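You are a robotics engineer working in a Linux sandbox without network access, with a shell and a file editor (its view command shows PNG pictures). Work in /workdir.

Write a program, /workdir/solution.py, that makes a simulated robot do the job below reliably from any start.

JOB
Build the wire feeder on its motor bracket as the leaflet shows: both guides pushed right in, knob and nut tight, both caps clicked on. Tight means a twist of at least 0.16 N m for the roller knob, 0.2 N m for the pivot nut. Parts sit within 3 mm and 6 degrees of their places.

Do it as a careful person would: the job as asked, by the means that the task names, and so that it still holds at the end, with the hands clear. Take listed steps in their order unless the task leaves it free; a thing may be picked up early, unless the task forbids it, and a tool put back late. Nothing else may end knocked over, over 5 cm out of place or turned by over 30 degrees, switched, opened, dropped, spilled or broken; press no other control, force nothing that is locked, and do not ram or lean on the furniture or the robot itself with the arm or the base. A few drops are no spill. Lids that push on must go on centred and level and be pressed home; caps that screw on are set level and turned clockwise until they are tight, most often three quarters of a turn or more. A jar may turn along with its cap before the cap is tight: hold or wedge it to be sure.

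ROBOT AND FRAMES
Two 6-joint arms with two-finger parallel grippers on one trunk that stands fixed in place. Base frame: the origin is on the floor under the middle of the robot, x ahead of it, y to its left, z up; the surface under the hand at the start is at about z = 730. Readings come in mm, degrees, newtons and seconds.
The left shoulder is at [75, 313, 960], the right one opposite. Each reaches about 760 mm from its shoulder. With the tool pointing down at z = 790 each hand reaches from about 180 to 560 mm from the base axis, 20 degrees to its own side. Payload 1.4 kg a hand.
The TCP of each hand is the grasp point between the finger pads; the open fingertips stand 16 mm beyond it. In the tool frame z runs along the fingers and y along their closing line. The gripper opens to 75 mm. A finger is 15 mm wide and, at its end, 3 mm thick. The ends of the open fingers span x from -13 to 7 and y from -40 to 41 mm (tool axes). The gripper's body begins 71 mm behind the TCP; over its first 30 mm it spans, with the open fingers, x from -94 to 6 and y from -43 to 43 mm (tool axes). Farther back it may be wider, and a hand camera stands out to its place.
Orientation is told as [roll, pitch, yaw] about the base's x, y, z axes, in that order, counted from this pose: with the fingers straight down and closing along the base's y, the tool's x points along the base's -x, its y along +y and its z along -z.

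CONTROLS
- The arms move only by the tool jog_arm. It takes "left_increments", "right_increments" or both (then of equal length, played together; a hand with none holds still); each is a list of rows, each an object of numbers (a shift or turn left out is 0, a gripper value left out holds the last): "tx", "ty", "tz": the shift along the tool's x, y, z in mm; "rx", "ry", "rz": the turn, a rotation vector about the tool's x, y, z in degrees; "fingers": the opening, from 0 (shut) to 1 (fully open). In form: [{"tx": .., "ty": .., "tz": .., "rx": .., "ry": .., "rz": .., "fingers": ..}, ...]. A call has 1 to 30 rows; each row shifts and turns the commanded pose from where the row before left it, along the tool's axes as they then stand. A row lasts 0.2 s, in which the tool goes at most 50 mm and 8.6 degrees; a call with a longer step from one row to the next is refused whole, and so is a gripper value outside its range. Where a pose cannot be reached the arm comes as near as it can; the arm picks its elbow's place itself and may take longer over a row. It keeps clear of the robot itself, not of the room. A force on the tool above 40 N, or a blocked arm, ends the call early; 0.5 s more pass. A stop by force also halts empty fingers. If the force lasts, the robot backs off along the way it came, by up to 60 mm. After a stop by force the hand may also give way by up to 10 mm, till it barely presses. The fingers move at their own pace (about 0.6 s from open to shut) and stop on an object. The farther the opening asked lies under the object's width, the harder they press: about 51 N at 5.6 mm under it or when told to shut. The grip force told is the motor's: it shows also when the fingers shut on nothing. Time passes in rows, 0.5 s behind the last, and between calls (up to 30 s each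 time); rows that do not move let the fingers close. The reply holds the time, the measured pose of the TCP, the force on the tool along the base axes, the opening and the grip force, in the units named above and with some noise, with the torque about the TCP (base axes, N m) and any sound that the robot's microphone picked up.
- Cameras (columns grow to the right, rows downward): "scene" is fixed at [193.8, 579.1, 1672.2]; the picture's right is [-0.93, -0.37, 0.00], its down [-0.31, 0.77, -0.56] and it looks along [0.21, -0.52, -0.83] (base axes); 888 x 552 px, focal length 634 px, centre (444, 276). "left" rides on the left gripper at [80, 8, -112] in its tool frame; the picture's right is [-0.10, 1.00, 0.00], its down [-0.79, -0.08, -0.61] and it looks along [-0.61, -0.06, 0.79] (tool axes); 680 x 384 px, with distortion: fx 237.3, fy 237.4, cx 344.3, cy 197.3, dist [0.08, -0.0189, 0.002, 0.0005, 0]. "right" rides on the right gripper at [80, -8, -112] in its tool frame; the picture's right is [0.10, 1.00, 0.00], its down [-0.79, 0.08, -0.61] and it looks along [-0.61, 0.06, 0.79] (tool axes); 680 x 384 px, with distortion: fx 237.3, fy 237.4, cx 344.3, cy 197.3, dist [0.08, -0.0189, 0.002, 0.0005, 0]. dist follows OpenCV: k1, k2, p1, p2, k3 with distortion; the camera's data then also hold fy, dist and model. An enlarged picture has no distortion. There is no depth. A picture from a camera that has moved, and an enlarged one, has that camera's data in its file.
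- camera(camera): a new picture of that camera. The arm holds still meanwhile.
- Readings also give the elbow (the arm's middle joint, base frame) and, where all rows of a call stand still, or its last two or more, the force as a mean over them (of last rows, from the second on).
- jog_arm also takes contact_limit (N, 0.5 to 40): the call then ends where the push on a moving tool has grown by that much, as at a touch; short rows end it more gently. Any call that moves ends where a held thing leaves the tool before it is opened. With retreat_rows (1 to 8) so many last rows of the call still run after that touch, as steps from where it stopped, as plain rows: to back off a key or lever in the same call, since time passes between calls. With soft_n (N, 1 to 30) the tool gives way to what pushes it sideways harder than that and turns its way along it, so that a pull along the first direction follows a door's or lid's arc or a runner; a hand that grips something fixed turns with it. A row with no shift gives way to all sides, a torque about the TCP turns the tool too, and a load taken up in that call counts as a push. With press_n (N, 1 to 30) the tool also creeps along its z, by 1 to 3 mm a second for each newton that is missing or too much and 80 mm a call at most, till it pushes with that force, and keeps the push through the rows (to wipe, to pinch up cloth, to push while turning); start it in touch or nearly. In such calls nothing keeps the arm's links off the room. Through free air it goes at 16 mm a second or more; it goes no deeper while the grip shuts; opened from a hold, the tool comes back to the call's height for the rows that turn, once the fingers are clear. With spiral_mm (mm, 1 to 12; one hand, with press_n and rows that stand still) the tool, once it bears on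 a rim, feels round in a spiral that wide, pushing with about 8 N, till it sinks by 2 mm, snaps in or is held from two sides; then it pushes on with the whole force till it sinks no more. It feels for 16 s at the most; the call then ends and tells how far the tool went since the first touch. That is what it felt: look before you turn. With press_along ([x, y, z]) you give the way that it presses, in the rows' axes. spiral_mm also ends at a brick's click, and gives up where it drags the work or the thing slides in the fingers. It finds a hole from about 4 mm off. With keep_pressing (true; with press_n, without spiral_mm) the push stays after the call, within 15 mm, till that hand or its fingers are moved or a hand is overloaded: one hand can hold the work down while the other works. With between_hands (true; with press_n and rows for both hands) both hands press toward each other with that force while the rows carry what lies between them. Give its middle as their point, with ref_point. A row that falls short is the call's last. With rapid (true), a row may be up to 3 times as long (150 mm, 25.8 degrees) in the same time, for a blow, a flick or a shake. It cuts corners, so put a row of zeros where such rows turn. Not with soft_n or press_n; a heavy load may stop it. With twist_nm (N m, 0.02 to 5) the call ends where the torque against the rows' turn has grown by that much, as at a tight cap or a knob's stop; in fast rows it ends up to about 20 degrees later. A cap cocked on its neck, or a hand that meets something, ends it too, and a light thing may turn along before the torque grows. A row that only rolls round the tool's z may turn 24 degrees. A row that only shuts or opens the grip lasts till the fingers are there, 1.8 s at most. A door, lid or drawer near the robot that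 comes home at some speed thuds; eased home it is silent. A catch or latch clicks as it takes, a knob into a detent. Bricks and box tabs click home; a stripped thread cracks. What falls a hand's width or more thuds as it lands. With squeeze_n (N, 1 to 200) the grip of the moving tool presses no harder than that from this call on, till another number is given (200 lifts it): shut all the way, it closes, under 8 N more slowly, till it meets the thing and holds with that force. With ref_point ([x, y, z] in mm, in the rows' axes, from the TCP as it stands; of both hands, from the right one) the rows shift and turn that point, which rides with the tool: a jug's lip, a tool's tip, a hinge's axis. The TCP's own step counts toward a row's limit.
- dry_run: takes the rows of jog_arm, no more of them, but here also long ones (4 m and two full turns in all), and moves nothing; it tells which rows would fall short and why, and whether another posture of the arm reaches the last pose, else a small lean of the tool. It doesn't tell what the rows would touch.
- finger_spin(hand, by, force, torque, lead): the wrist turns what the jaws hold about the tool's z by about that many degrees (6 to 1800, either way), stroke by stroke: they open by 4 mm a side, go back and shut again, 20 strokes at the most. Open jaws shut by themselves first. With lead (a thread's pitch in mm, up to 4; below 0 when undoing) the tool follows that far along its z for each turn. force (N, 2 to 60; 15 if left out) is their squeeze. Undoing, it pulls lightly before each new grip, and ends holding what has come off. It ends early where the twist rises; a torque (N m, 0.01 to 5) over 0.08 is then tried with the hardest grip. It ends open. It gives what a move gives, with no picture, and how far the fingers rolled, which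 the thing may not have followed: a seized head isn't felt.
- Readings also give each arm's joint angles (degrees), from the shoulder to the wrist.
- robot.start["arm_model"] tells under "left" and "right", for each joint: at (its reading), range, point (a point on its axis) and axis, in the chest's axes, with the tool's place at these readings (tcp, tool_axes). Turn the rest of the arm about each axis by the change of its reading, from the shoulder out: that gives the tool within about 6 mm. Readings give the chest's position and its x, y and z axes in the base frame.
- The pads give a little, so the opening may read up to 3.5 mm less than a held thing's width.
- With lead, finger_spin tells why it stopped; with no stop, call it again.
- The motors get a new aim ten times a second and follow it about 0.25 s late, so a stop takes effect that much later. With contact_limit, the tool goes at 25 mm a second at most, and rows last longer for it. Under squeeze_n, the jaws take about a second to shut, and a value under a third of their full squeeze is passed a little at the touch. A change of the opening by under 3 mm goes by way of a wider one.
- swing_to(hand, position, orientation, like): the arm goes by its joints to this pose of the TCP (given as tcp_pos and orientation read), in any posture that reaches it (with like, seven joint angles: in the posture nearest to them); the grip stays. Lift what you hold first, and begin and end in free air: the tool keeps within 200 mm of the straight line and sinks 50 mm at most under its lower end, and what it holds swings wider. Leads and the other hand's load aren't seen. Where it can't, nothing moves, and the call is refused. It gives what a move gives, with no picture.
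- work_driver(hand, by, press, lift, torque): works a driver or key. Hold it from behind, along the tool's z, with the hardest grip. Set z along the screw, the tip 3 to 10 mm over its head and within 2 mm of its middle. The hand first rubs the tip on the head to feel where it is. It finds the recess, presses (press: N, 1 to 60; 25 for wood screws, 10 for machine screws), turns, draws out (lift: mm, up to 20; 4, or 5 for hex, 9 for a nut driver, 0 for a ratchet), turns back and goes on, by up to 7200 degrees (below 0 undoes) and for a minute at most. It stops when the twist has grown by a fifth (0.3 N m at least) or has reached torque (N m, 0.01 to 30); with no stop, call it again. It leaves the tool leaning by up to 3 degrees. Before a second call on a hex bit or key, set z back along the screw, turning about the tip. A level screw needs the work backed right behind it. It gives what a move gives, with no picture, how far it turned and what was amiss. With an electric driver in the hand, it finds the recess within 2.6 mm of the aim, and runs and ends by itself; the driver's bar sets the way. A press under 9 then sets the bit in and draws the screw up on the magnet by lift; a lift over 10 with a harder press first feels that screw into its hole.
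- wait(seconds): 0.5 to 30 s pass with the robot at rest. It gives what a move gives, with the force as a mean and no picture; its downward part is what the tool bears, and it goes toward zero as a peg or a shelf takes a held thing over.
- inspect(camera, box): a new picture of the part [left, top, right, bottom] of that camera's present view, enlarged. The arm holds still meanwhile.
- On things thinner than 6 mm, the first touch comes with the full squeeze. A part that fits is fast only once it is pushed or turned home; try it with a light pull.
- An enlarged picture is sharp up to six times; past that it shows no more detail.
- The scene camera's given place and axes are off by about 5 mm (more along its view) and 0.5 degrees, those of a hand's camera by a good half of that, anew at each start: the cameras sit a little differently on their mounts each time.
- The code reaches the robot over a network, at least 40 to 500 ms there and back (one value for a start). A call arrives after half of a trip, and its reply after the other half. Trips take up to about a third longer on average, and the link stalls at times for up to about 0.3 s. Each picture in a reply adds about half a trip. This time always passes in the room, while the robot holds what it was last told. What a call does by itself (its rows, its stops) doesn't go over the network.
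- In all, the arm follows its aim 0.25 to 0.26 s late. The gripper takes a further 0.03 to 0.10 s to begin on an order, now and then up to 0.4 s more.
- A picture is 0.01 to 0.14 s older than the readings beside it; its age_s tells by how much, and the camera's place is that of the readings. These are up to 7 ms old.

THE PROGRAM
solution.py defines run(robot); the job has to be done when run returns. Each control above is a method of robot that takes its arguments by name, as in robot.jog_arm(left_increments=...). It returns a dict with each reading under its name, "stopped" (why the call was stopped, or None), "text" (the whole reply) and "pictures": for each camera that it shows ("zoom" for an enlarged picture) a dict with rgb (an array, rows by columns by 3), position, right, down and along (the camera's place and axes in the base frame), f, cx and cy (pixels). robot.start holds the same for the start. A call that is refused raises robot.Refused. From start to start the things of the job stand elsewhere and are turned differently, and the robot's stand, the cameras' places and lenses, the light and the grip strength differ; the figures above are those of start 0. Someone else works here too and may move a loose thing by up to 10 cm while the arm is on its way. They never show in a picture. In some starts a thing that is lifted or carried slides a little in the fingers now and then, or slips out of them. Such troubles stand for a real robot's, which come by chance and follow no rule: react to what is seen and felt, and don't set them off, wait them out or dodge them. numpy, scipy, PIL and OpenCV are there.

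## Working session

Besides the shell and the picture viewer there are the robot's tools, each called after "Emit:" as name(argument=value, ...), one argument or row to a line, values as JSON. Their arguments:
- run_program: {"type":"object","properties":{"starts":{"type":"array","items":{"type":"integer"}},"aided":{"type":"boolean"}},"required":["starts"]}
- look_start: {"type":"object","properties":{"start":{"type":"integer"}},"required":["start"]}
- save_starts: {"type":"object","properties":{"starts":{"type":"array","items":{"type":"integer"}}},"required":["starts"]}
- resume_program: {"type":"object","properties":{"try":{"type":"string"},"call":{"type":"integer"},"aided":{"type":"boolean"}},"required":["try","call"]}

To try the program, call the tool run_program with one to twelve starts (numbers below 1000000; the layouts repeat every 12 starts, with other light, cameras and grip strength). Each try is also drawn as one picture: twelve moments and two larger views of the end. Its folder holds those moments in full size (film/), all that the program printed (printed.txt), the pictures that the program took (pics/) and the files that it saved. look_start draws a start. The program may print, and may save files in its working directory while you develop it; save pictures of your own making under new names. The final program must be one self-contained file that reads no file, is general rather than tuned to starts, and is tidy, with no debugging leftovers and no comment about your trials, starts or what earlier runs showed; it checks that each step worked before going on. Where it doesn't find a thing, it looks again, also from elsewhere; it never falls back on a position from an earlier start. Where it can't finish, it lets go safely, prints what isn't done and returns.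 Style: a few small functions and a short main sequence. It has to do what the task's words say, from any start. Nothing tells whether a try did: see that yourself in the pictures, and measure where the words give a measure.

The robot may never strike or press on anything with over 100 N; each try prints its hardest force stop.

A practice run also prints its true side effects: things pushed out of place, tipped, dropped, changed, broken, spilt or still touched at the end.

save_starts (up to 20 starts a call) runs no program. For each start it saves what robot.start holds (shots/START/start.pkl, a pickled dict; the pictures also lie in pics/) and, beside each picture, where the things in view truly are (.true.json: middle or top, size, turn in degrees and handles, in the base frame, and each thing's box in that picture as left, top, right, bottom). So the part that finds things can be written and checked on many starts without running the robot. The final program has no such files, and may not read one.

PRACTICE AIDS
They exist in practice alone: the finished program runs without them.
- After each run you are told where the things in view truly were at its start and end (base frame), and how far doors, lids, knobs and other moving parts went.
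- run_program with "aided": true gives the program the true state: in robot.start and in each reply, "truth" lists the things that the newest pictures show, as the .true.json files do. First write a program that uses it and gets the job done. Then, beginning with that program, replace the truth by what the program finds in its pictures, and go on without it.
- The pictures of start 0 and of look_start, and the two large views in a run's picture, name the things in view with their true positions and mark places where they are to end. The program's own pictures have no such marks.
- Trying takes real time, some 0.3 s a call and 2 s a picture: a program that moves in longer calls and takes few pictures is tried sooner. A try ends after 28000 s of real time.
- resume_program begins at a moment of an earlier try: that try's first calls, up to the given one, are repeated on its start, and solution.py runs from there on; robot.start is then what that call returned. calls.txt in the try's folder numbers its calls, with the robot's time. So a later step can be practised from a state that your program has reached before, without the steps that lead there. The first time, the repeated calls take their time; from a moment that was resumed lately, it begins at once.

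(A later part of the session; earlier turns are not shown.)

View /workdir/dev/v/m.png

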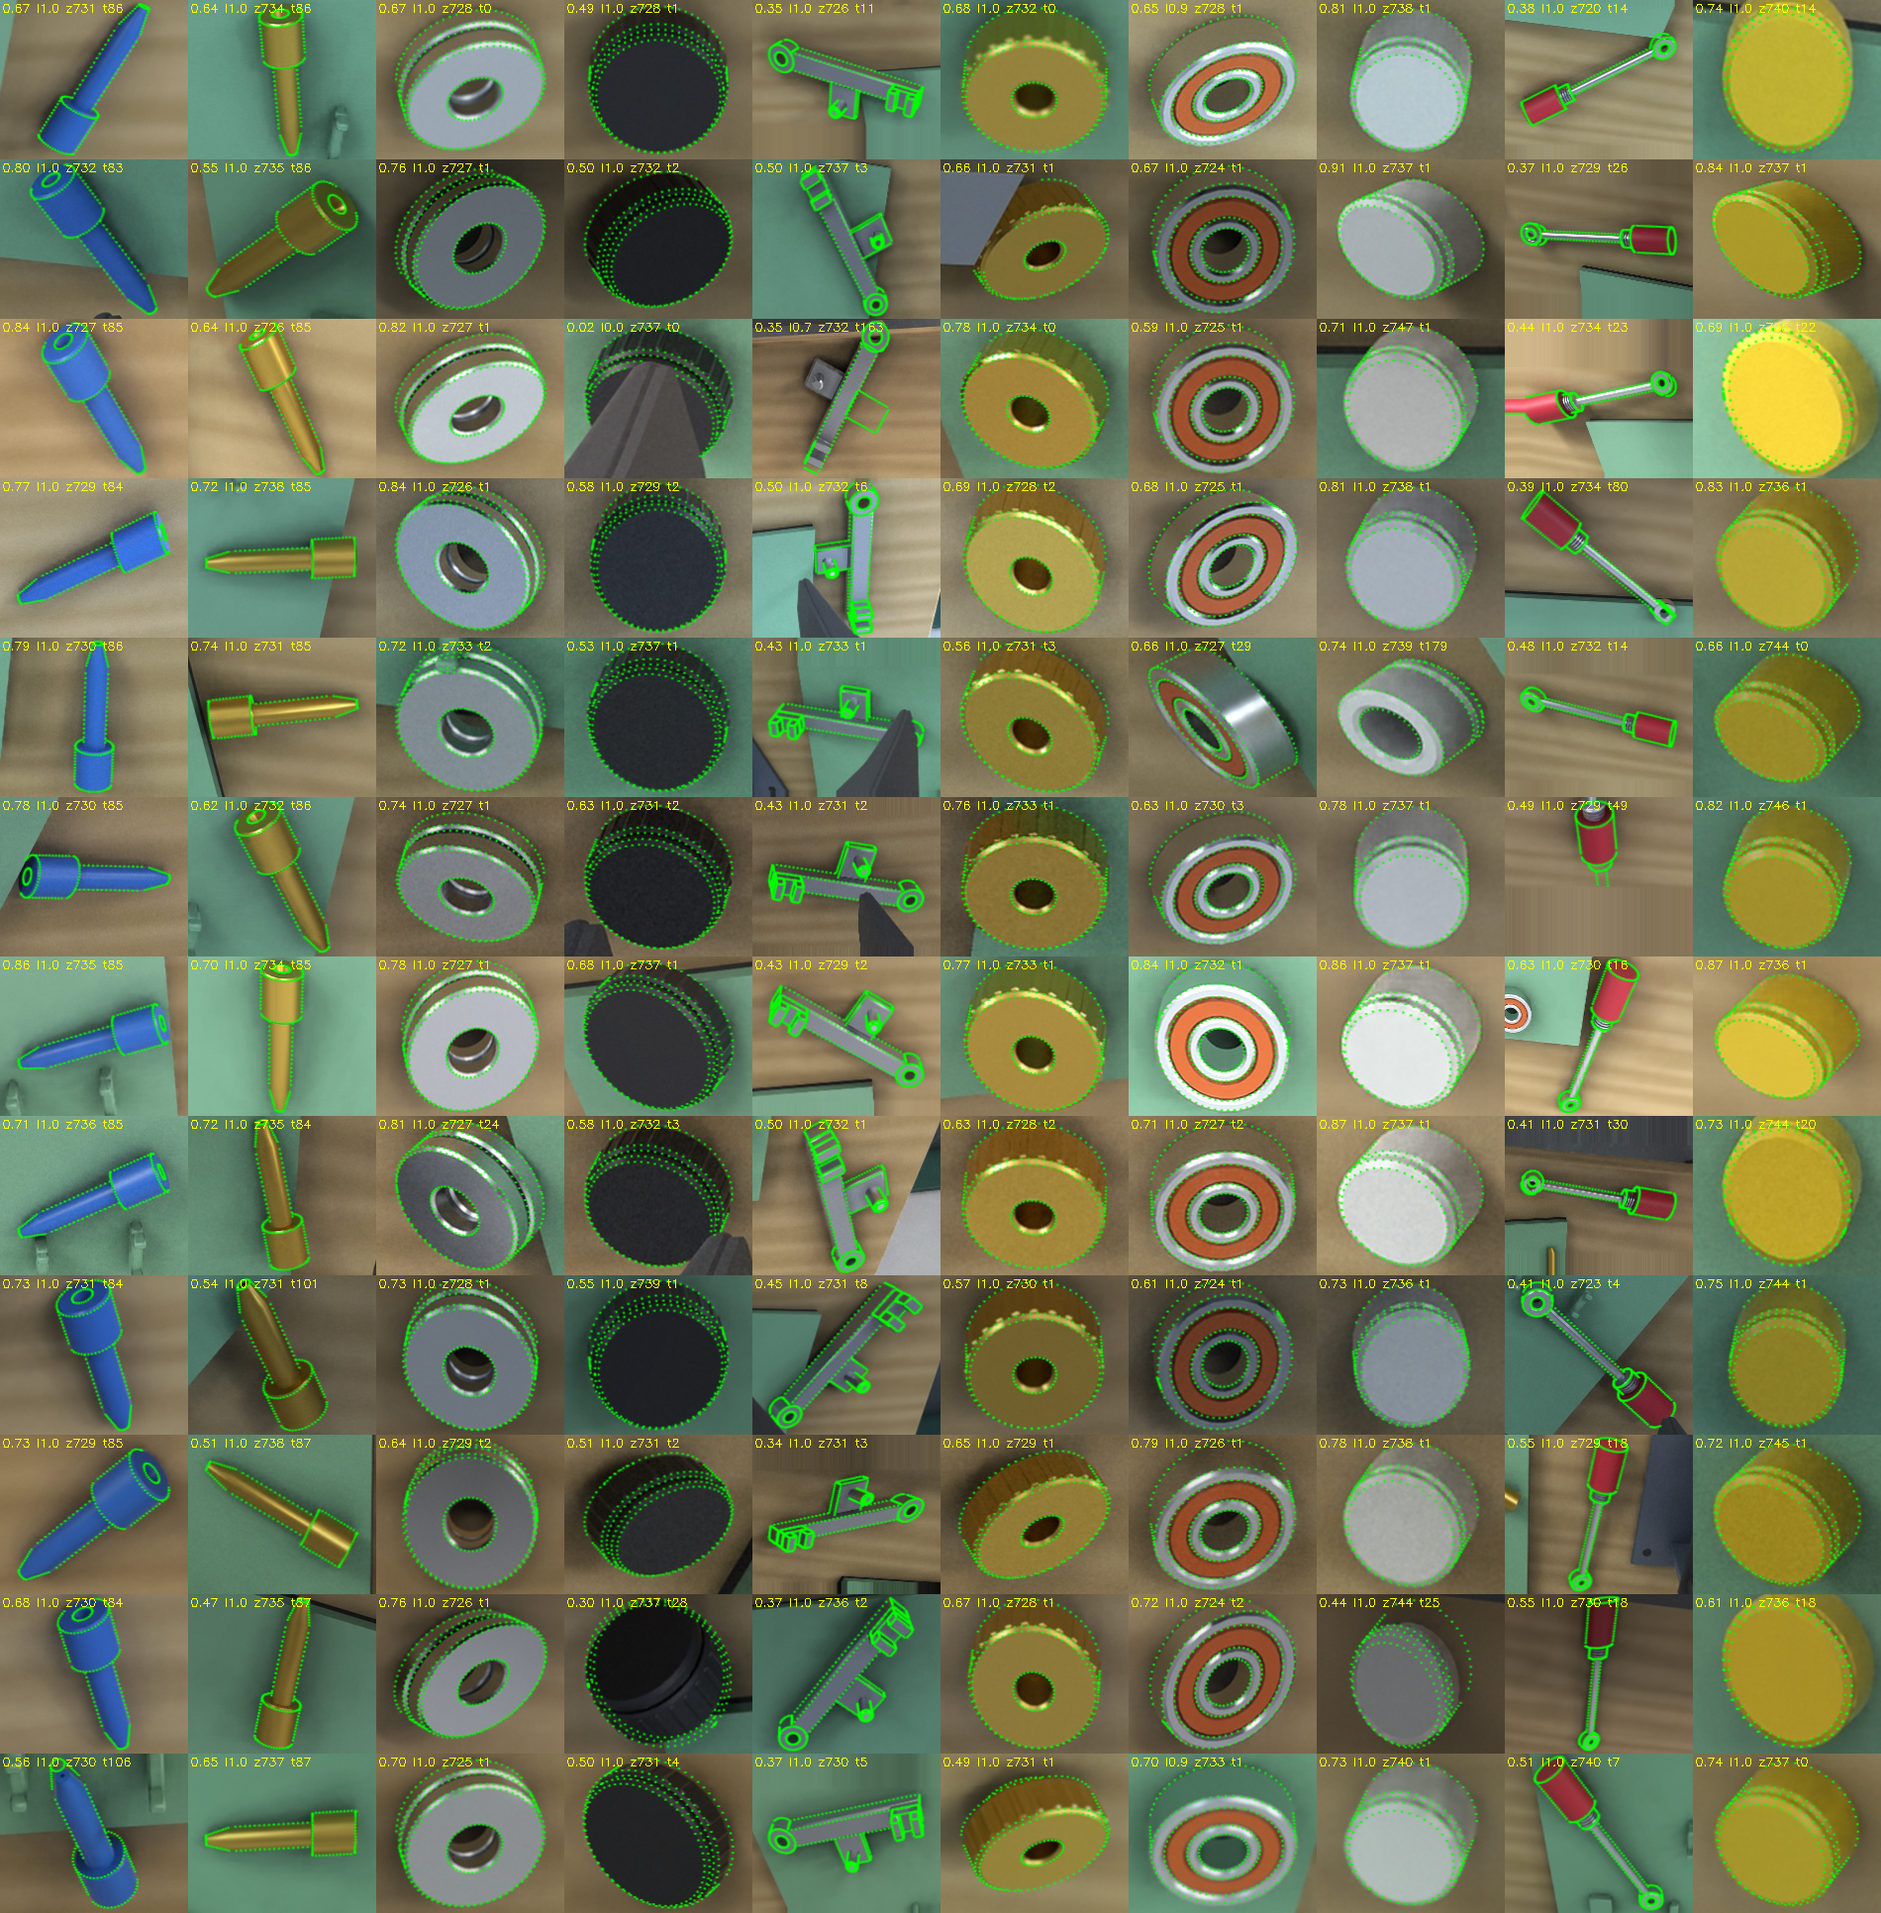

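```bash
cd /workdir; ls; ls dev dev/src; wc -l dev/src/*; cat dev/src/00_base.py dev/src/10_shapes.py dev/src/20_things.py
```

```text
dev
pics
runs
shots
solution.py
start0
dev:
__pycache__
a1.py
a2.py
b0.py
b1.pkl
b1.py
build.py
c1.py
c2.py
c3.py
dbg.py
dv.py
f0.py
f1.py
f2.py
f3.pkl
f3.py
g1.py
g2.py
k0.py
k1.py
k2.py
kin.py
mont.py
old
p0.py
p1.py
p2.pkl
p2.py
p3.pkl
p3.py
plot.py
sol.py
src
tr.py
v

dev/src:
00_base.py
10_shapes.py
20_things.py
30_fit.py
35_search.py
37_colour.py
40_arm.py
50_plan.py
60_bench.py
   65 dev/src/00_base.py
  115 dev/src/10_shapes.py
  133 dev/src/20_things.py
  102 dev/src/30_fit.py
   38 dev/src/35_search.py
   93 dev/src/37_colour.py
  165 dev/src/40_arm.py
   35 dev/src/50_plan.py
  201 dev/src/60_bench.py
  947 total
"""Builds the wire feeder on its motor bracket, in the leaflet's order.

The joint readings are only good to some millimetres and degrees, so all fine work is done relative to the
hand cameras: simple shape models of the bracket and of the parts are fitted to the edges in their pictures.
Poses are 4 x 4 matrices; units are mm, degrees, newtons and seconds.
"""
import itertools
from dataclasses import dataclass

import cv2
import numpy as np
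from numpy.lib.stride_tricks import sliding_window_view
from numpy.linalg import inv, norm
from scipy.optimize import least_squares
from scipy.spatial import ConvexHull, cKDTree
from scipy.spatial.transform import Rotation

X, Y, Z = np.eye(3)
HERE = np.eye(4)
TABLE = 730.0


class Trouble(Exception):
    """A step did not work out; the message says how."""


# ---------------------------------------------------------------------------------------------- poses

def shift(*offset):
    pose = np.eye(4)
    pose[:3, 3] = np.ravel(offset)
    return pose


def turn(axis, angle=1.0):
    pose = np.eye(4)
    pose[:3, :3] = cv2.Rodrigues(np.radians(angle) * np.asarray(axis, float))[0]
    return pose


def from_step(step):
    return shift(step[:3]) @ turn(step[3:])


def to_step(pose):
    return np.r_[pose[:3, 3], Rotation.from_matrix(pose[:3, :3]).as_rotvec(degrees=True)]


def carry(pose, points):
    return np.asarray(points) @ pose[:3, :3].T + pose[:3, 3]


def unit(vector):
    return vector / np.maximum(norm(vector, axis=-1, keepdims=True), 1e-12)


def angle_between(a, b):
    return np.degrees(np.arctan2(norm(np.cross(a, b)), np.dot(a, b)))


def aimed(pose, axis, direction):
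    """The pose, turned on the spot by the least that makes its own `axis` point along `direction`."""
    now = pose[:3, :3] @ axis
    swing = turn(unit(np.cross(now, direction)), angle_between(now, direction))
    return shift(pose[:3, 3]) @ swing @ shift(-pose[:3, 3]) @ pose
# ---------------------------------------------------------------------------------------------- shapes

class Shape:
    """Convex solids, and the edges by which a camera knows them.

    An edge sample is a point, its tangent and the normals of the faces on both sides. A cone is kept
    as its frame and end circles, since its outline depends on the view.
    """

    def __init__(self, solids=(), edges=np.zeros((0, 4, 3)), cones=()):
        self.solids, self.edges, self.cones = list(solids), edges, list(cones)

    def __add__(self, other):
        return Shape(self.solids + other.solids, np.vstack([self.edges, other.edges]), self.cones + other.cones)

    def at(self, pose):
        edges = self.edges @ pose[:3, :3].T
        edges[:, 0] += pose[:3, 3]
        back = inv(pose)
        solids = [(carry(pose, corners), planes @ back) for corners, planes in self.solids]
        return Shape(solids, edges, [(pose @ frame, *ends) for frame, *ends in self.cones])

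    def plain(self):
        """The same solids without their edges."""
        return Shape(self.solids)

    def corners(self):
        return np.vstack([solid[0] for solid in self.solids])

    def hides(self, points, eye):
        """Which of the points cannot be seen from the eye."""
        hidden = np.zeros(len(points), bool)
        for _, planes in self.solids:
            start = planes[:, :3] @ points.T + planes[:, 3:] + 0.1
            end = (planes[:, :3] @ eye + planes[:, 3] + 0.1)[:, None]
            crossing = start / (start - end + 1e-9)
            enters = np.where(start > 0, np.where(end > 0, 2, crossing), 0).max(0)
            hidden |= enters < np.where(end > 0, crossing, 1).min(0)
        return hidden

    def distance(self, points, limit):
        """About how far each point is from the shape, up to the limit; below zero inside it."""
        flat = points.reshape(-1, 3)
        nearest = np.full(len(flat), limit, float)
        for corners, planes in self.solids:
            near = np.arange(len(flat))
            for axis in (2, 1, 0):
                along = flat[near, axis]
                near = near[(along > corners[:, axis].min() - limit) & (along < corners[:, axis].max() + limit)]
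            nearest[near] = np.minimum(nearest[near], (flat[near] @ planes[:, :3].T + planes[:, 3]).max(1))
        return nearest.reshape(points.shape[:-1])

    def outline(self, eye):
        """Points and tangents of the edges and rounded outlines that face the eye."""
        facing = np.einsum('nij,nj->ni', self.edges[:, 2:], unit(eye - self.edges[:, 0])).max(1) > 0.1
        samples = [self.edges[facing, :2]]
        for frame, z0, r0, z1, r1 in self.cones:
            x, y, z = (eye - frame[:3, 3]) @ frame[:3, :3]
            graze = (r0 + (r1 - r0) * (z - z0) / (z1 - z0)) / np.hypot(x, y)
            for side in (-1, 1) if abs(graze) < 0.8 else ():
                angle = np.arctan2(y, x) + side * np.arccos(graze)
                out = np.array([np.cos(angle), np.sin(angle), 0])
                samples.append(line(*carry(frame, [r0 * out + z0 * Z, r1 * out + z1 * Z])).edges[:, :2])
        samples = np.vstack(samples)
        return samples[:, 0], samples[:, 1]


def edge(points, tangents, face, other_face):
    return Shape(edges=np.stack(np.broadcast_arrays(points, tangents, face, other_face), 1))


def line(start, end, face=Z, other_face=Z):
    span = np.subtract(end, start)
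    count = int(min(norm(span) * 1.25, 3.1 * norm(span) ** 0.5))
    return edge(start + np.outer(np.arange(1, count + 1) / (count + 1), span), unit(span), face, other_face)


def spokes(count):
    angles = np.arange(count) * 2 * np.pi / count
    return np.c_[np.cos(angles), np.sin(angles), np.zeros(count)]


def ring(z, radius, face=Z, rim=False):
    """A circle round the z axis: a mark on a flat face or, as a rim, that face's outer edge."""
    out = spokes(int(17.1 * radius ** 0.5))
    return edge(radius * out + z * Z, np.cross(Z, out), face, out if rim else face)


def solid(corners):
    corners = np.array(corners, float)
    return Shape([(corners, np.unique(ConvexHull(corners).equations.round(5), axis=0))])


def box(xs, ys, zs):
    corners = np.array(list(itertools.product(xs, ys, zs)), float)
    shape = solid(corners)
    for a, b in itertools.combinations(corners, 2):
        if np.count_nonzero(a - b) == 1:
            shape += line(a, b, *np.diag(np.sign(a - corners.mean(0)))[a == b])
    return shape


def cone(z0, r0, z1, r1, rims=(True, True)):
    shape = solid(np.vstack([r0 * spokes(16) + z0 * Z, r1 * spokes(16) + z1 * Z]))
    for z, radius, face in itertools.compress(((z0, r0, -Z), (z1, r1, Z)), rims):
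        shape += ring(z, radius, face, rim=True)
    return shape + Shape(cones=[(HERE, z0, r0, z1, r1)])


def cylinder(z0, z1, radius, rims=(True, True)):
    return cone(z0, radius, z1, radius, rims)


def joined(shapes):
    return sum(shapes, Shape())
# ---------------------------------------------------------------------------------------------- the things

SHAFT, PIVOT, LEVER_POST = shift(0, -36, 0), shift(-45, 16, 0), shift(47, -46, 0)
WOOD, GREEN, GREY, YELLOW, RED, BLUE, HIDDEN = range(7)
BEARING_PIN = shift(45, -22, 0)
NO_RIM, LOWER_RIM, UPPER_RIM = (False, False), (True, False), (False, True)


def bracket_shape():
    """The motor bracket; its origin lies on the table under its middle, and x runs from IN to OUT."""
    base = box((-85, 85), (-80, 80), (0, 4))
    base += joined(ring(4, 3.25).at(shift(x, y, 0)) for x in (-74, 74) for y in (-68, 68))
    stand = box((-28, 28), (-64, -8), (4, 60)) + box((-55, 57), (59, 63), (4, 60))
    plate = box((-59.8, 59.8), (-64.8, 64.8), (60.4, 65.4))
    plate += joined(ring(66, 3.8).at(shift(x, y, 0)) for x, y in ((-24, -54), (24, -54), (-20, 52), (20, 52)))
    stops = box((-15, 20), (25, 29), (65, 74)) + box((37, 57), (46, 54), (65, 80))
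    block = box((44, 60), (-9, 9), (63, 85))
    block += (ring(44, 4.35, -Z) + ring(60, 4.35)).at(shift(0, 0, 78) @ turn(Y, 90))
    blocks = joined(block.at(shift(0, -20, 0) @ turn(Z, angle)) for angle in (0, 180))
    shaft = cylinder(66, 71.2, 8, UPPER_RIM) + cylinder(72, 82, 5, UPPER_RIM) + cylinder(82, 93.5, 3).plain()
    pivot = cylinder(66, 79, 4, NO_RIM) + cylinder(79, 89.5, 3).plain()
    post = cylinder(66, 85.3, 7) + cylinder(86, 101, 3, UPPER_RIM)
    posts = shaft.at(SHAFT) + pivot.at(PIVOT) + post.at(LEVER_POST)
    return base + stand.plain() + plate + stops.plain() + blocks + posts


def guide_shape():
    head = cylinder(0.3, 15.2, 7) + cone(15.2, 7, 16, 6.3, NO_RIM) + ring(16, 2.7)
    return head + cylinder(-29, 0.3, 4, NO_RIM) + cone(-38, 1.7, -29, 4, LOWER_RIM)


def roller_shape():
    body = cylinder(0.75, 11.25, 15) + cone(11.25, 15, 12, 14.4, UPPER_RIM) + ring(12, 5.96)
    groove = ring(4.6, 15, rim=True) + ring(6.5, 15, rim=True)
    return body + groove + cone(0, 14.4, 0.75, 15, NO_RIM)


def knob_shape():
    top = cylinder(14, 16.1, 12.7) + cone(16.1, 12.7, 17, 12, UPPER_RIM)
    return ring(0, 3.9, -Z) + cylinder(0, 5.5, 8, LOWER_RIM) + cylinder(5.5, 13.3, 13.5) + top


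def arm_shape():
    hub = cylinder(0, 13.7, 9) + ring(14, 4.4) + ring(0, 4.4, -Z)
    bar = box((7, 102), (-6, 6), (0, 12.5)) + box((35, 55), (-31, -5), (0, 7))
    pin = cylinder(7, 24.2, 4, UPPER_RIM) + cone(24.2, 4, 25.3, 2.75, UPPER_RIM)
    fork = box((83, 101.5), (-6, 6), (12.5, 20))
    fork += box((83, 88.3), (-6, 6), (20, 28.7)) + box((96, 101.5), (-6, 6), (20, 28.7))
    return hub + bar + pin.at(BEARING_PIN) + fork


def nut_shape():
    top = cone(14.2, 12.5, 15, 11.9, UPPER_RIM) + ring(15, 3.94)
    return ring(0, 3.9, -Z) + cylinder(0, 5, 7, LOWER_RIM) + cylinder(5, 14.2, 12.5) + top


def bearing_shape():
    face = cone(8.6, 13, 9, 12.4, NO_RIM) + ring(9, 10.64) + ring(9, 6.54) + ring(9, 4.42)
    return cone(0, 12.4, 0.4, 13, NO_RIM) + cylinder(0.4, 8.6, 13) + face


def cap_shape():
    groove = ring(8.28, 7, rim=True) + ring(9.54, 7, rim=True)
    return ring(0, 4, -Z) + cylinder(0.4, 11, 7) + groove + cone(11, 7, 12, 6.35, UPPER_RIM)


def lever_shape():
    """The tension lever; its origin lies under its eye, and its rod runs along x."""
    eye = cylinder(0.2, 7.8, 7.8) + ring(8, 3.5) + ring(0, 3.5, -Z)
    rod = cylinder(6, 72, 3, NO_RIM) + cylinder(72, 80.6, 6.6, LOWER_RIM) + cylinder(80.6, 109.3, 10)
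    return eye + rod.at(shift(0, 0, 4) @ turn(Y, 90))


@dataclass(eq=False)
class Part:
    """A part, which goes onto its seat along its own -z."""
    name: str
    shape: Shape
    colour: int
    seat: np.ndarray            # its place on the bracket
    travel: float               # from the first touch to the seat
    width: float                # between the fingers
    grip: tuple                 # the ends of the line along which the pads may hold it
    push: float = 6.0           # the force that seats it
    round: bool = True          # its turn about z does not matter
    height: float = 0.0         # given if it fits either way up
    torque: float = 0.0         # given if it screws on
    pose: np.ndarray = None     # where it was last seen, while it is loose

    def __post_init__(self):
        middles = [corners.mean(0) for corners, _ in self.shape.solids]
        volumes = [ConvexHull(corners).volume for corners, _ in self.shape.solids]
        self.middle = np.average(middles, 0, volumes)
        self.mark = middles[np.argmax(volumes)] if self.colour == RED else self.middle


def leaflet():
    """The parts in the order in which they go on."""
    arm = PIVOT @ shift(0, 0, 66)
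    return [
        Part('inlet guide', guide_shape(), BLUE, shift(-60, -20, 78) @ turn(Y, -90), 38, 14, (6 * Z, 16 * Z)),
        Part('outlet guide', guide_shape(), YELLOW, shift(60, -20, 78) @ turn(Y, 90), 38, 14, (6 * Z, 16 * Z)),
        Part('drive roller', roller_shape(), GREY, SHAFT @ shift(0, 0, 72), 22, 30, (Z, 11 * Z), height=12),
        Part('roller knob', knob_shape(), GREY, SHAFT @ shift(0, 0, 84), 10, 27, (5 * Z, 14 * Z), torque=0.16),
        Part('pressure arm', arm_shape(), GREY, arm, 24, 18, (Z, 13 * Z), round=False),
        Part('pivot nut', nut_shape(), YELLOW, PIVOT @ shift(0, 0, 80), 10, 25, (5 * Z, 14 * Z), torque=0.2),
        Part('pressure bearing', bearing_shape(), RED, arm @ BEARING_PIN @ shift(0, 0, 7.5), 18, 26,
             (0.5 * Z, 8.5 * Z), height=9),
        Part('bearing cap', cap_shape(), GREY, arm @ BEARING_PIN @ shift(0, 0, 16.5), 9, 14, (Z, 11 * Z), push=20),
        Part('tension lever', lever_shape(), RED, LEVER_POST @ shift(0, 0, 86) @ turn(Z, 90), 16, 16,
             (0.5 * Z, 7.5 * Z), round=False, height=8),
        Part('lever cap', cap_shape(), YELLOW, LEVER_POST @ shift(0, 0, 94), 8, 14, (Z, 11 * Z), push=20),
    ]


def finger_sections(opening):
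    """Corners of a finger's cross-sections in the tool's frame, from its tip to its root."""
    sections = ((16, -5.5, 6.2, 3), (-13, -33, 5.8, 8.5), (-52, -95, 5.8, 26), (-71, -95, 5.8, 26))
    return np.array([[(x, opening / 2 + y, z) for x in (back, front) for y in (0, thick)]
                     for z, back, front, thick in sections])


def fingers_shape(opening):
    sections = finger_sections(opening)
    return joined(solid(np.vstack(sections[k:k + 2]) * [1, side, 1]) for k in (0, 1) for side in (-1, 1))


def finger_edges(opening):
    """The edges of the fingers that their own camera sees."""
    edges = np.array([[(5, 0, 16), (-5, 0, 16)], [(-6.84, -0.35, 14), (-33.2, 0.91, -14)],
                      [(5.59, 3.27, 14), (5.61, 7.69, -10.9)], [(5.61, 7.69, -10.9), (5.47, 20, -40)],
                      [(6.15, 0, 15.5), (6.15, 2.5, 15.5)]]) + opening / 2 * Y
    return joined(line(*(ends * [1, side, 1]), X, X) for ends in edges for side in (-1, 1))
```

```bash
cd /workdir; cat dev/src/30_fit.py dev/src/35_search.py dev/src/37_colour.py
```

```text
# ---------------------------------------------------------------------------------------------- edge fitting

class Picture:
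    """An enlarged, and so undistorted, picture with the camera's pose and the fingers that cover part of it."""

    def __init__(self, data, camera, cover):
        self.camera, self.cover = camera, cover
        self.rgb = data['rgb'].astype(np.float32)
        self.focal = data['f']
        self.centre = np.array([data['cx'], data['cy']]) - 0.5
        self.size = np.array(self.rgb.shape[1::-1])

    def project(self, points):
        return points[..., :2] / np.maximum(points[..., 2:], 1.0) * self.focal + self.centre

    def on_level(self, pixel, height):
        """The point at this height that the pixel shows."""
        ray = self.camera[:3, :3] @ [*(pixel - self.centre), self.focal]
        return self.camera[:3, 3] + ray * (height - self.camera[2, 3]) / min(ray[2], -1)

    def silhouette(self, shape, margin):
        """The pixels that show the shape or come within `margin` mm of it."""
        mask = np.zeros(self.rgb.shape[:2], np.uint8)
        for corners, _ in shape.solids:
            seen = carry(inv(self.camera), corners)
            if seen[:, 2].min() > 5:
                outline = cv2.convexHull(self.project(seen).round().astype(np.int32))
                cv2.fillConvexPoly(mask, outline, 1)
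                cv2.polylines(mask, [outline], True, 1, 1 + int(2 * margin * self.focal / seen[:, 2].max()))
        return mask > 0

    def shows(self, pixels, margin=2):
        return np.all((pixels > margin) & (pixels < self.size - 1 - margin), -1)

    def steps_across(self, pixels, normals, reach):
        """Offsets and strengths (0 to 1) of the colour steps on short lines through the pixels."""
        pace = max(1.0, reach / 10)
        offsets = np.arange(-np.ceil(reach / pace) - 2, np.ceil(reach / pace) + 3) * pace
        smooth = cv2.GaussianBlur(self.rgb, (0, 0), 0.8 * pace)
        lines = pixels[:, None] + offsets[:, None] * normals[:, None]
        beside = 1.5 * pace * normals[:, None, ::-1] * [1, -1]
        colours = sum(cv2.remap(smooth, (lines + k * beside).astype(np.float32), None, cv2.INTER_LINEAR,
                                borderMode=cv2.BORDER_REPLICATE) for k in (-1, 0, 1)) / 3
        slope = norm(colours[:, 2:] - colours[:, :-2], axis=2)
        before, here, after = slope[:, :-2], slope[:, 1:-1], slope[:, 2:]
        strength = np.where((here > before) & (here >= after), np.maximum(here - 5, 0), 0)
        finer = np.clip(0.5 * (after - before) / np.maximum(2 * here - before - after, 1e-6), -1, 1)
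        return offsets[2:-2] + finer * pace, strength / (strength + 20)


def visible_edges(shape, pose, picture, cover, most=1500):
    """The shape's edge samples that the picture shows, with their pixels and normals; in the camera's frame."""
    eye = inv(pose)[:3, 3]
    points, tangents = shape.outline(eye)
    kept = np.flatnonzero(picture.shows(picture.project(carry(pose, points))))
    kept = kept[::1 + len(kept) // most]
    kept = kept[~shape.hides(points[kept], eye) & ~cover.hides(carry(pose, points[kept]), np.zeros(3))]
    pixels = picture.project(carry(pose, points[kept]))
    along = unit(picture.project(carry(pose, points[kept] + 0.1 * tangents[kept])) - pixels)
    return points[kept], pixels, along[:, ::-1] * [1, -1]


class EdgeSearch:
    """The colour steps that a picture has near each of some edge samples."""

    def __init__(self, picture, samples, pose, reach):
        self.picture = picture
        self.points, self.pixels, self.normals = samples
        self.scale = picture.focal / np.median(carry(pose, self.points)[:, 2])
        self.offsets, self.strengths = picture.steps_across(self.pixels, self.normals, max(3, reach * self.scale))

    def match(self, pose, spread):
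        """For each sample: how far its likeliest edge lies (mm), its weight, and how a small step moves it."""
        seen = carry(pose, self.points)
        gaps = self.offsets - np.sum((self.picture.project(seen) - self.pixels) * self.normals, 1, keepdims=True)
        likely = self.strengths * np.exp(-0.5 * (gaps / max(spread * self.scale, 0.6)) ** 2)
        best = np.arange(len(gaps)), likely.argmax(1)
        push = np.c_[self.normals, -np.sum(self.normals * seen[:, :2], 1) / seen[:, 2]]
        push = (push * self.picture.focal / seen[:, 2:] / self.scale) @ pose[:3, :3]
        return gaps[best] / self.scale, likely[best], np.c_[push, np.radians(np.cross(self.points, push))]


def fit_edges(shape, guess, picture, reach, doubt, cover):
    """Moves a shape onto the picture's edges; returns its pose in the camera's frame and how well it fits (0 to 1).

    `reach` is how far off the edges may lie, `doubt` how far off the guess may be along and about the shape's
    own axes, and `cover` what else stands before the camera.
    """
    pose, quality = guess, 0.0
    hold = np.diag(1 / np.square(doubt, dtype=float))
    for span in np.geomspace(reach, 0.6, 2 + int(np.log2(reach / 0.6))):
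        samples = visible_edges(shape, pose, picture, cover)
        if len(samples[0]) < 10:
            return guess, 0.0
        search = EdgeSearch(picture, samples, pose, span)
        for spread in span * np.array([0.6, 0.45, 0.35, 0.25]):
            gaps, weights, moves = search.match(pose, spread)
            weighted = moves.T * weights / (4 * spread) ** 2
            strayed = to_step(inv(guess) @ pose)
            pose = pose @ from_step(np.linalg.solve(weighted @ moves + hold, weighted @ gaps - hold @ strayed))
            quality = np.minimum(2 * weights, 1).mean()
    return pose, quality
def edge_maps(picture, shrink, border):
    """How strongly each place of the shrunk picture looks like an edge, for eight directions."""
    small = cv2.resize(picture.rgb, None, fx=shrink, fy=shrink, interpolation=cv2.INTER_AREA)
    slope = (cv2.Sobel(small, -1, 1, 0) + 1j * cv2.Sobel(small, -1, 0, 1)) / 4
    doubled = np.sum(slope ** 2, 2)
    strength = np.maximum(np.sqrt(np.abs(doubled)) - 5, 0)
    maps = []
    for angle in np.arange(8) * np.pi / 4:
        fitting = strength / (strength + 20) * np.maximum(np.cos(np.angle(doubled) - angle), 0) ** 2
        maps.append(np.pad(cv2.GaussianBlur(cv2.dilate(fitting, np.ones((3, 3))) + fitting, (0, 0), 0.7), border))
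    return np.array(maps, np.float32) / 2


def slide_onto_edges(shape, guesses, picture, slack, grain, cover):
    """Slides each guess across the view, by up to `slack`, to where it matches best; the best comes first."""
    shrink = min(1.0, guesses[0][2, 3] / picture.focal / grain)
    span = int(slack / grain) + 1
    windows = sliding_window_view(edge_maps(picture, shrink, span + 1), (2 * span + 1,) * 2, (1, 2))
    scored = []
    for guess in guesses:
        points, pixels, normals = visible_edges(shape, guess, picture, cover, most=240)
        if len(points) >= 10:
            ways = np.round(np.arctan2(normals[:, 1], normals[:, 0]) * 8 / np.pi).astype(int) % 8
            columns, rows = (pixels * shrink).astype(int).T + 1
            _, score, _, best = cv2.minMaxLoc(windows[ways, rows, columns].sum(0) / (len(points) + 5))
            across = (np.array(best) - span) / shrink * carry(guess, points)[:, 2].mean() / picture.focal
            scored.append((score, shift(*across, 0) @ guess))
    return [guess for _, guess in sorted(scored, key=lambda entry: -entry[0])]


def best_fit(shape, guesses, picture, slack, doubt, cover=Shape(), grain=0.6, tries=3):
    """The pose near one of the guesses at which the shape fits the picture best, and how well it does."""
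    to_camera = inv(picture.camera)
    cover = (cover + picture.cover).at(to_camera)
    starts = slide_onto_edges(shape, to_camera @ guesses, picture, slack, grain, cover)[:tries]
    fits = [fit_edges(shape, start, picture, reach * grain, doubt, cover) for start in starts for reach in (2, 5)]
    pose, quality = max(fits, key=lambda fit: fit[1], default=(HERE, 0.0))
    return picture.camera @ pose, quality
# ---------------------------------------------------------------------------------------------- knowing the parts

def colour_map(picture, cover):
    """The colour of each pixel, or HIDDEN behind the cover. The camera's cast is taken from the wood and the boards."""
    logs = np.log(cv2.GaussianBlur(picture.rgb, (0, 0), 1.0) + 6)
    tints = logs[..., ::2] - logs[..., 1:2]
    casts = np.vstack([tints[::4, ::4].reshape(-1, 2) - usual for usual in ((0.11, -0.26), (-0.35, -0.155))])
    casts = casts[np.abs(casts).max(1) < 0.13]
    red, blue = np.moveaxis(tints - (np.median(casts, 0) if len(casts) > 1000 else 0), 2, 0)
    rules = {HIDDEN: picture.silhouette(cover + picture.cover, 3), BLUE: (blue > 0.28) & (blue - red > 0.68),
             RED: red > 0.4 + 0.3 * np.maximum(-0.55 - blue, 0), YELLOW: blue < -0.5,
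             GREEN: red + 0.5 * blue < -0.24, GREY: blue - 0.4 * red > -0.12}
    return np.select(list(rules.values()), list(rules), WOOD).astype(np.uint8)


def blobs(picture, colours, crowding):
    """Colour, place and area (mm2) of the patches that may be parts; `crowding` limits that colour round them."""
    scale = picture.focal / carry(inv(picture.camera), picture.on_level(picture.size / 2, TABLE))[2]
    for colour in (BLUE, RED, YELLOW, GREY):
        mask = (colours == colour).astype(np.float32)
        if colour == GREY:
            mask = (cv2.GaussianBlur(mask, (0, 0), 3 * scale) > 0.6) & (cv2.blur(mask, (int(70 * scale),) * 2) < crowding)
        mask = cv2.morphologyEx(mask.astype(np.uint8), cv2.MORPH_CLOSE, np.ones((int(8 * scale),) * 2))
        _, _, stats, middles = cv2.connectedComponentsWithStats(mask)
        for count, middle in zip(stats[1:, cv2.CC_STAT_AREA], middles[1:]):
            place = picture.on_level(middle, TABLE + 14)
            area = count * (carry(inv(picture.camera), place)[2] / picture.focal) ** 2
            if 25 < area < 4000 and 140 < place[0] < 740 and abs(place[1]) < 600:
                yield colour, place, area


def about(point, rotation):
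    return shift(point) @ rotation @ shift(-point)


def resting_turns(part):
    """The ways in which the part can lie on a flat table, but for its turn about the vertical."""
    hull = ConvexHull(part.shape.corners())
    heights = -(hull.equations[:, :3] @ part.middle + hull.equations[:, 3])
    downs = []
    for height, down in sorted(zip(heights, hull.equations[:, :3]), key=lambda face: face[1][2]):
        steady = np.max(hull.equations @ [*(part.middle + height * down), 1]) < 1e-3 and height < 17
        down = np.array([np.hypot(*down[:2]), 0, down[2]]) if part.round else down
        if steady and not (part.height and down[2] > 0.1) and all(angle_between(down, other) > 20 for other in downs):
            downs.append(down)
    return [aimed(HERE, down + 1e-6 * X, -Z) for down in downs]


def laid(part, rotation, place):
    """The part's pose with this rotation, its mark over `place` and its lowest point level with that."""
    mark, lowest = carry(rotation, part.mark), carry(rotation, part.shape.corners())[:, 2].min()
    return shift(place - [mark[0], mark[1], lowest]) @ rotation


def guesses_at(part, eye, place, floor):
    """The poses in which the part may lie or lean on the floor, if the eye sees its mark in line with the place."""
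    size = np.ptp(part.shape.corners(), axis=0).max()
    leaning = [turn(Y, tilt) for tilt in (22, 45, 158)[:2 if part.height else 3]] if size < 40 else []
    for rest in resting_turns(part) + leaning:
        count = 1 + int((12 + 0.35 * size) * (np.hypot(*rest[:2, 2]) if part.round else 1))
        for heading in np.arange(count) * 360 / count:
            pose = laid(part, turn(Z, heading) @ rest, floor * Z)
            mark = carry(pose, part.mark)
            yield shift(eye + (place - eye) * (mark[2] - eye[2]) / (place[2] - eye[2]) - mark) @ pose


def likeness(part, pose, picture, colours):
    """How much more of the part's colour there is inside its outline than just outside (0 to 1)."""
    inside, wider = (picture.silhouette(part.shape.at(pose), margin) & (colours != HIDDEN) for margin in (0, 4))
    own = np.isin(colours, (part.colour, GREY if part.colour == RED else part.colour))
    return np.clip((own[inside].sum() / (inside.sum() + 50) - own[wider & ~inside].sum() / (wider.sum() - inside.sum() + 1)) / 0.6, 0, 1)


def settle(part, pose, picture, slack, cover):
    """Fits a loose part from the pose and from a few that lean and turn a little otherwise."""
    size = np.ptp(part.shape.corners(), axis=0).max()
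    middle = carry(pose, part.middle)
    leans = [HERE] + [turn(axis, angle) for axis in spokes(6) for angle in (7, 14)]
    guesses = [about(middle, turn(Z, heading) @ lean) @ pose for heading in ((0, -4, 4) if size > 40 else [0]) for lean in leans]
    return best_fit(part.shape, guesses, picture, slack, (6, 6, 6, 8, 8, 0.001 if part.round else 8), cover, 0.4 + size / 200, 4)


def recognise(part, picture, place, cover, colours, floor=TABLE + 5, slack=12):
    """The pose in which the part fits best at a blob, and how sure that is (0 to 1)."""
    size = np.ptp(part.shape.corners(), axis=0).max()
    guesses = list(guesses_at(part, picture.camera[:3, 3], place, floor))
    doubt = (6, 6, 6, 8, 8, 0.001 if part.round else 8)
    fit = best_fit(part.shape, guesses, picture, slack + size / 6, doubt, cover, 0.5 + size / 100, 5)
    if fit[1] > 0.15:
        fit = max(fit, settle(part, fit[0], picture, 5, cover), key=lambda fit: fit[1])
    pose, quality = fit
    afloat = max(0, abs(carry(pose, part.shape.corners())[:, 2].min() - floor) - 10)
    return pose, quality * likeness(part, pose, picture, colours) * np.exp(-(afloat / 12) ** 2)
```

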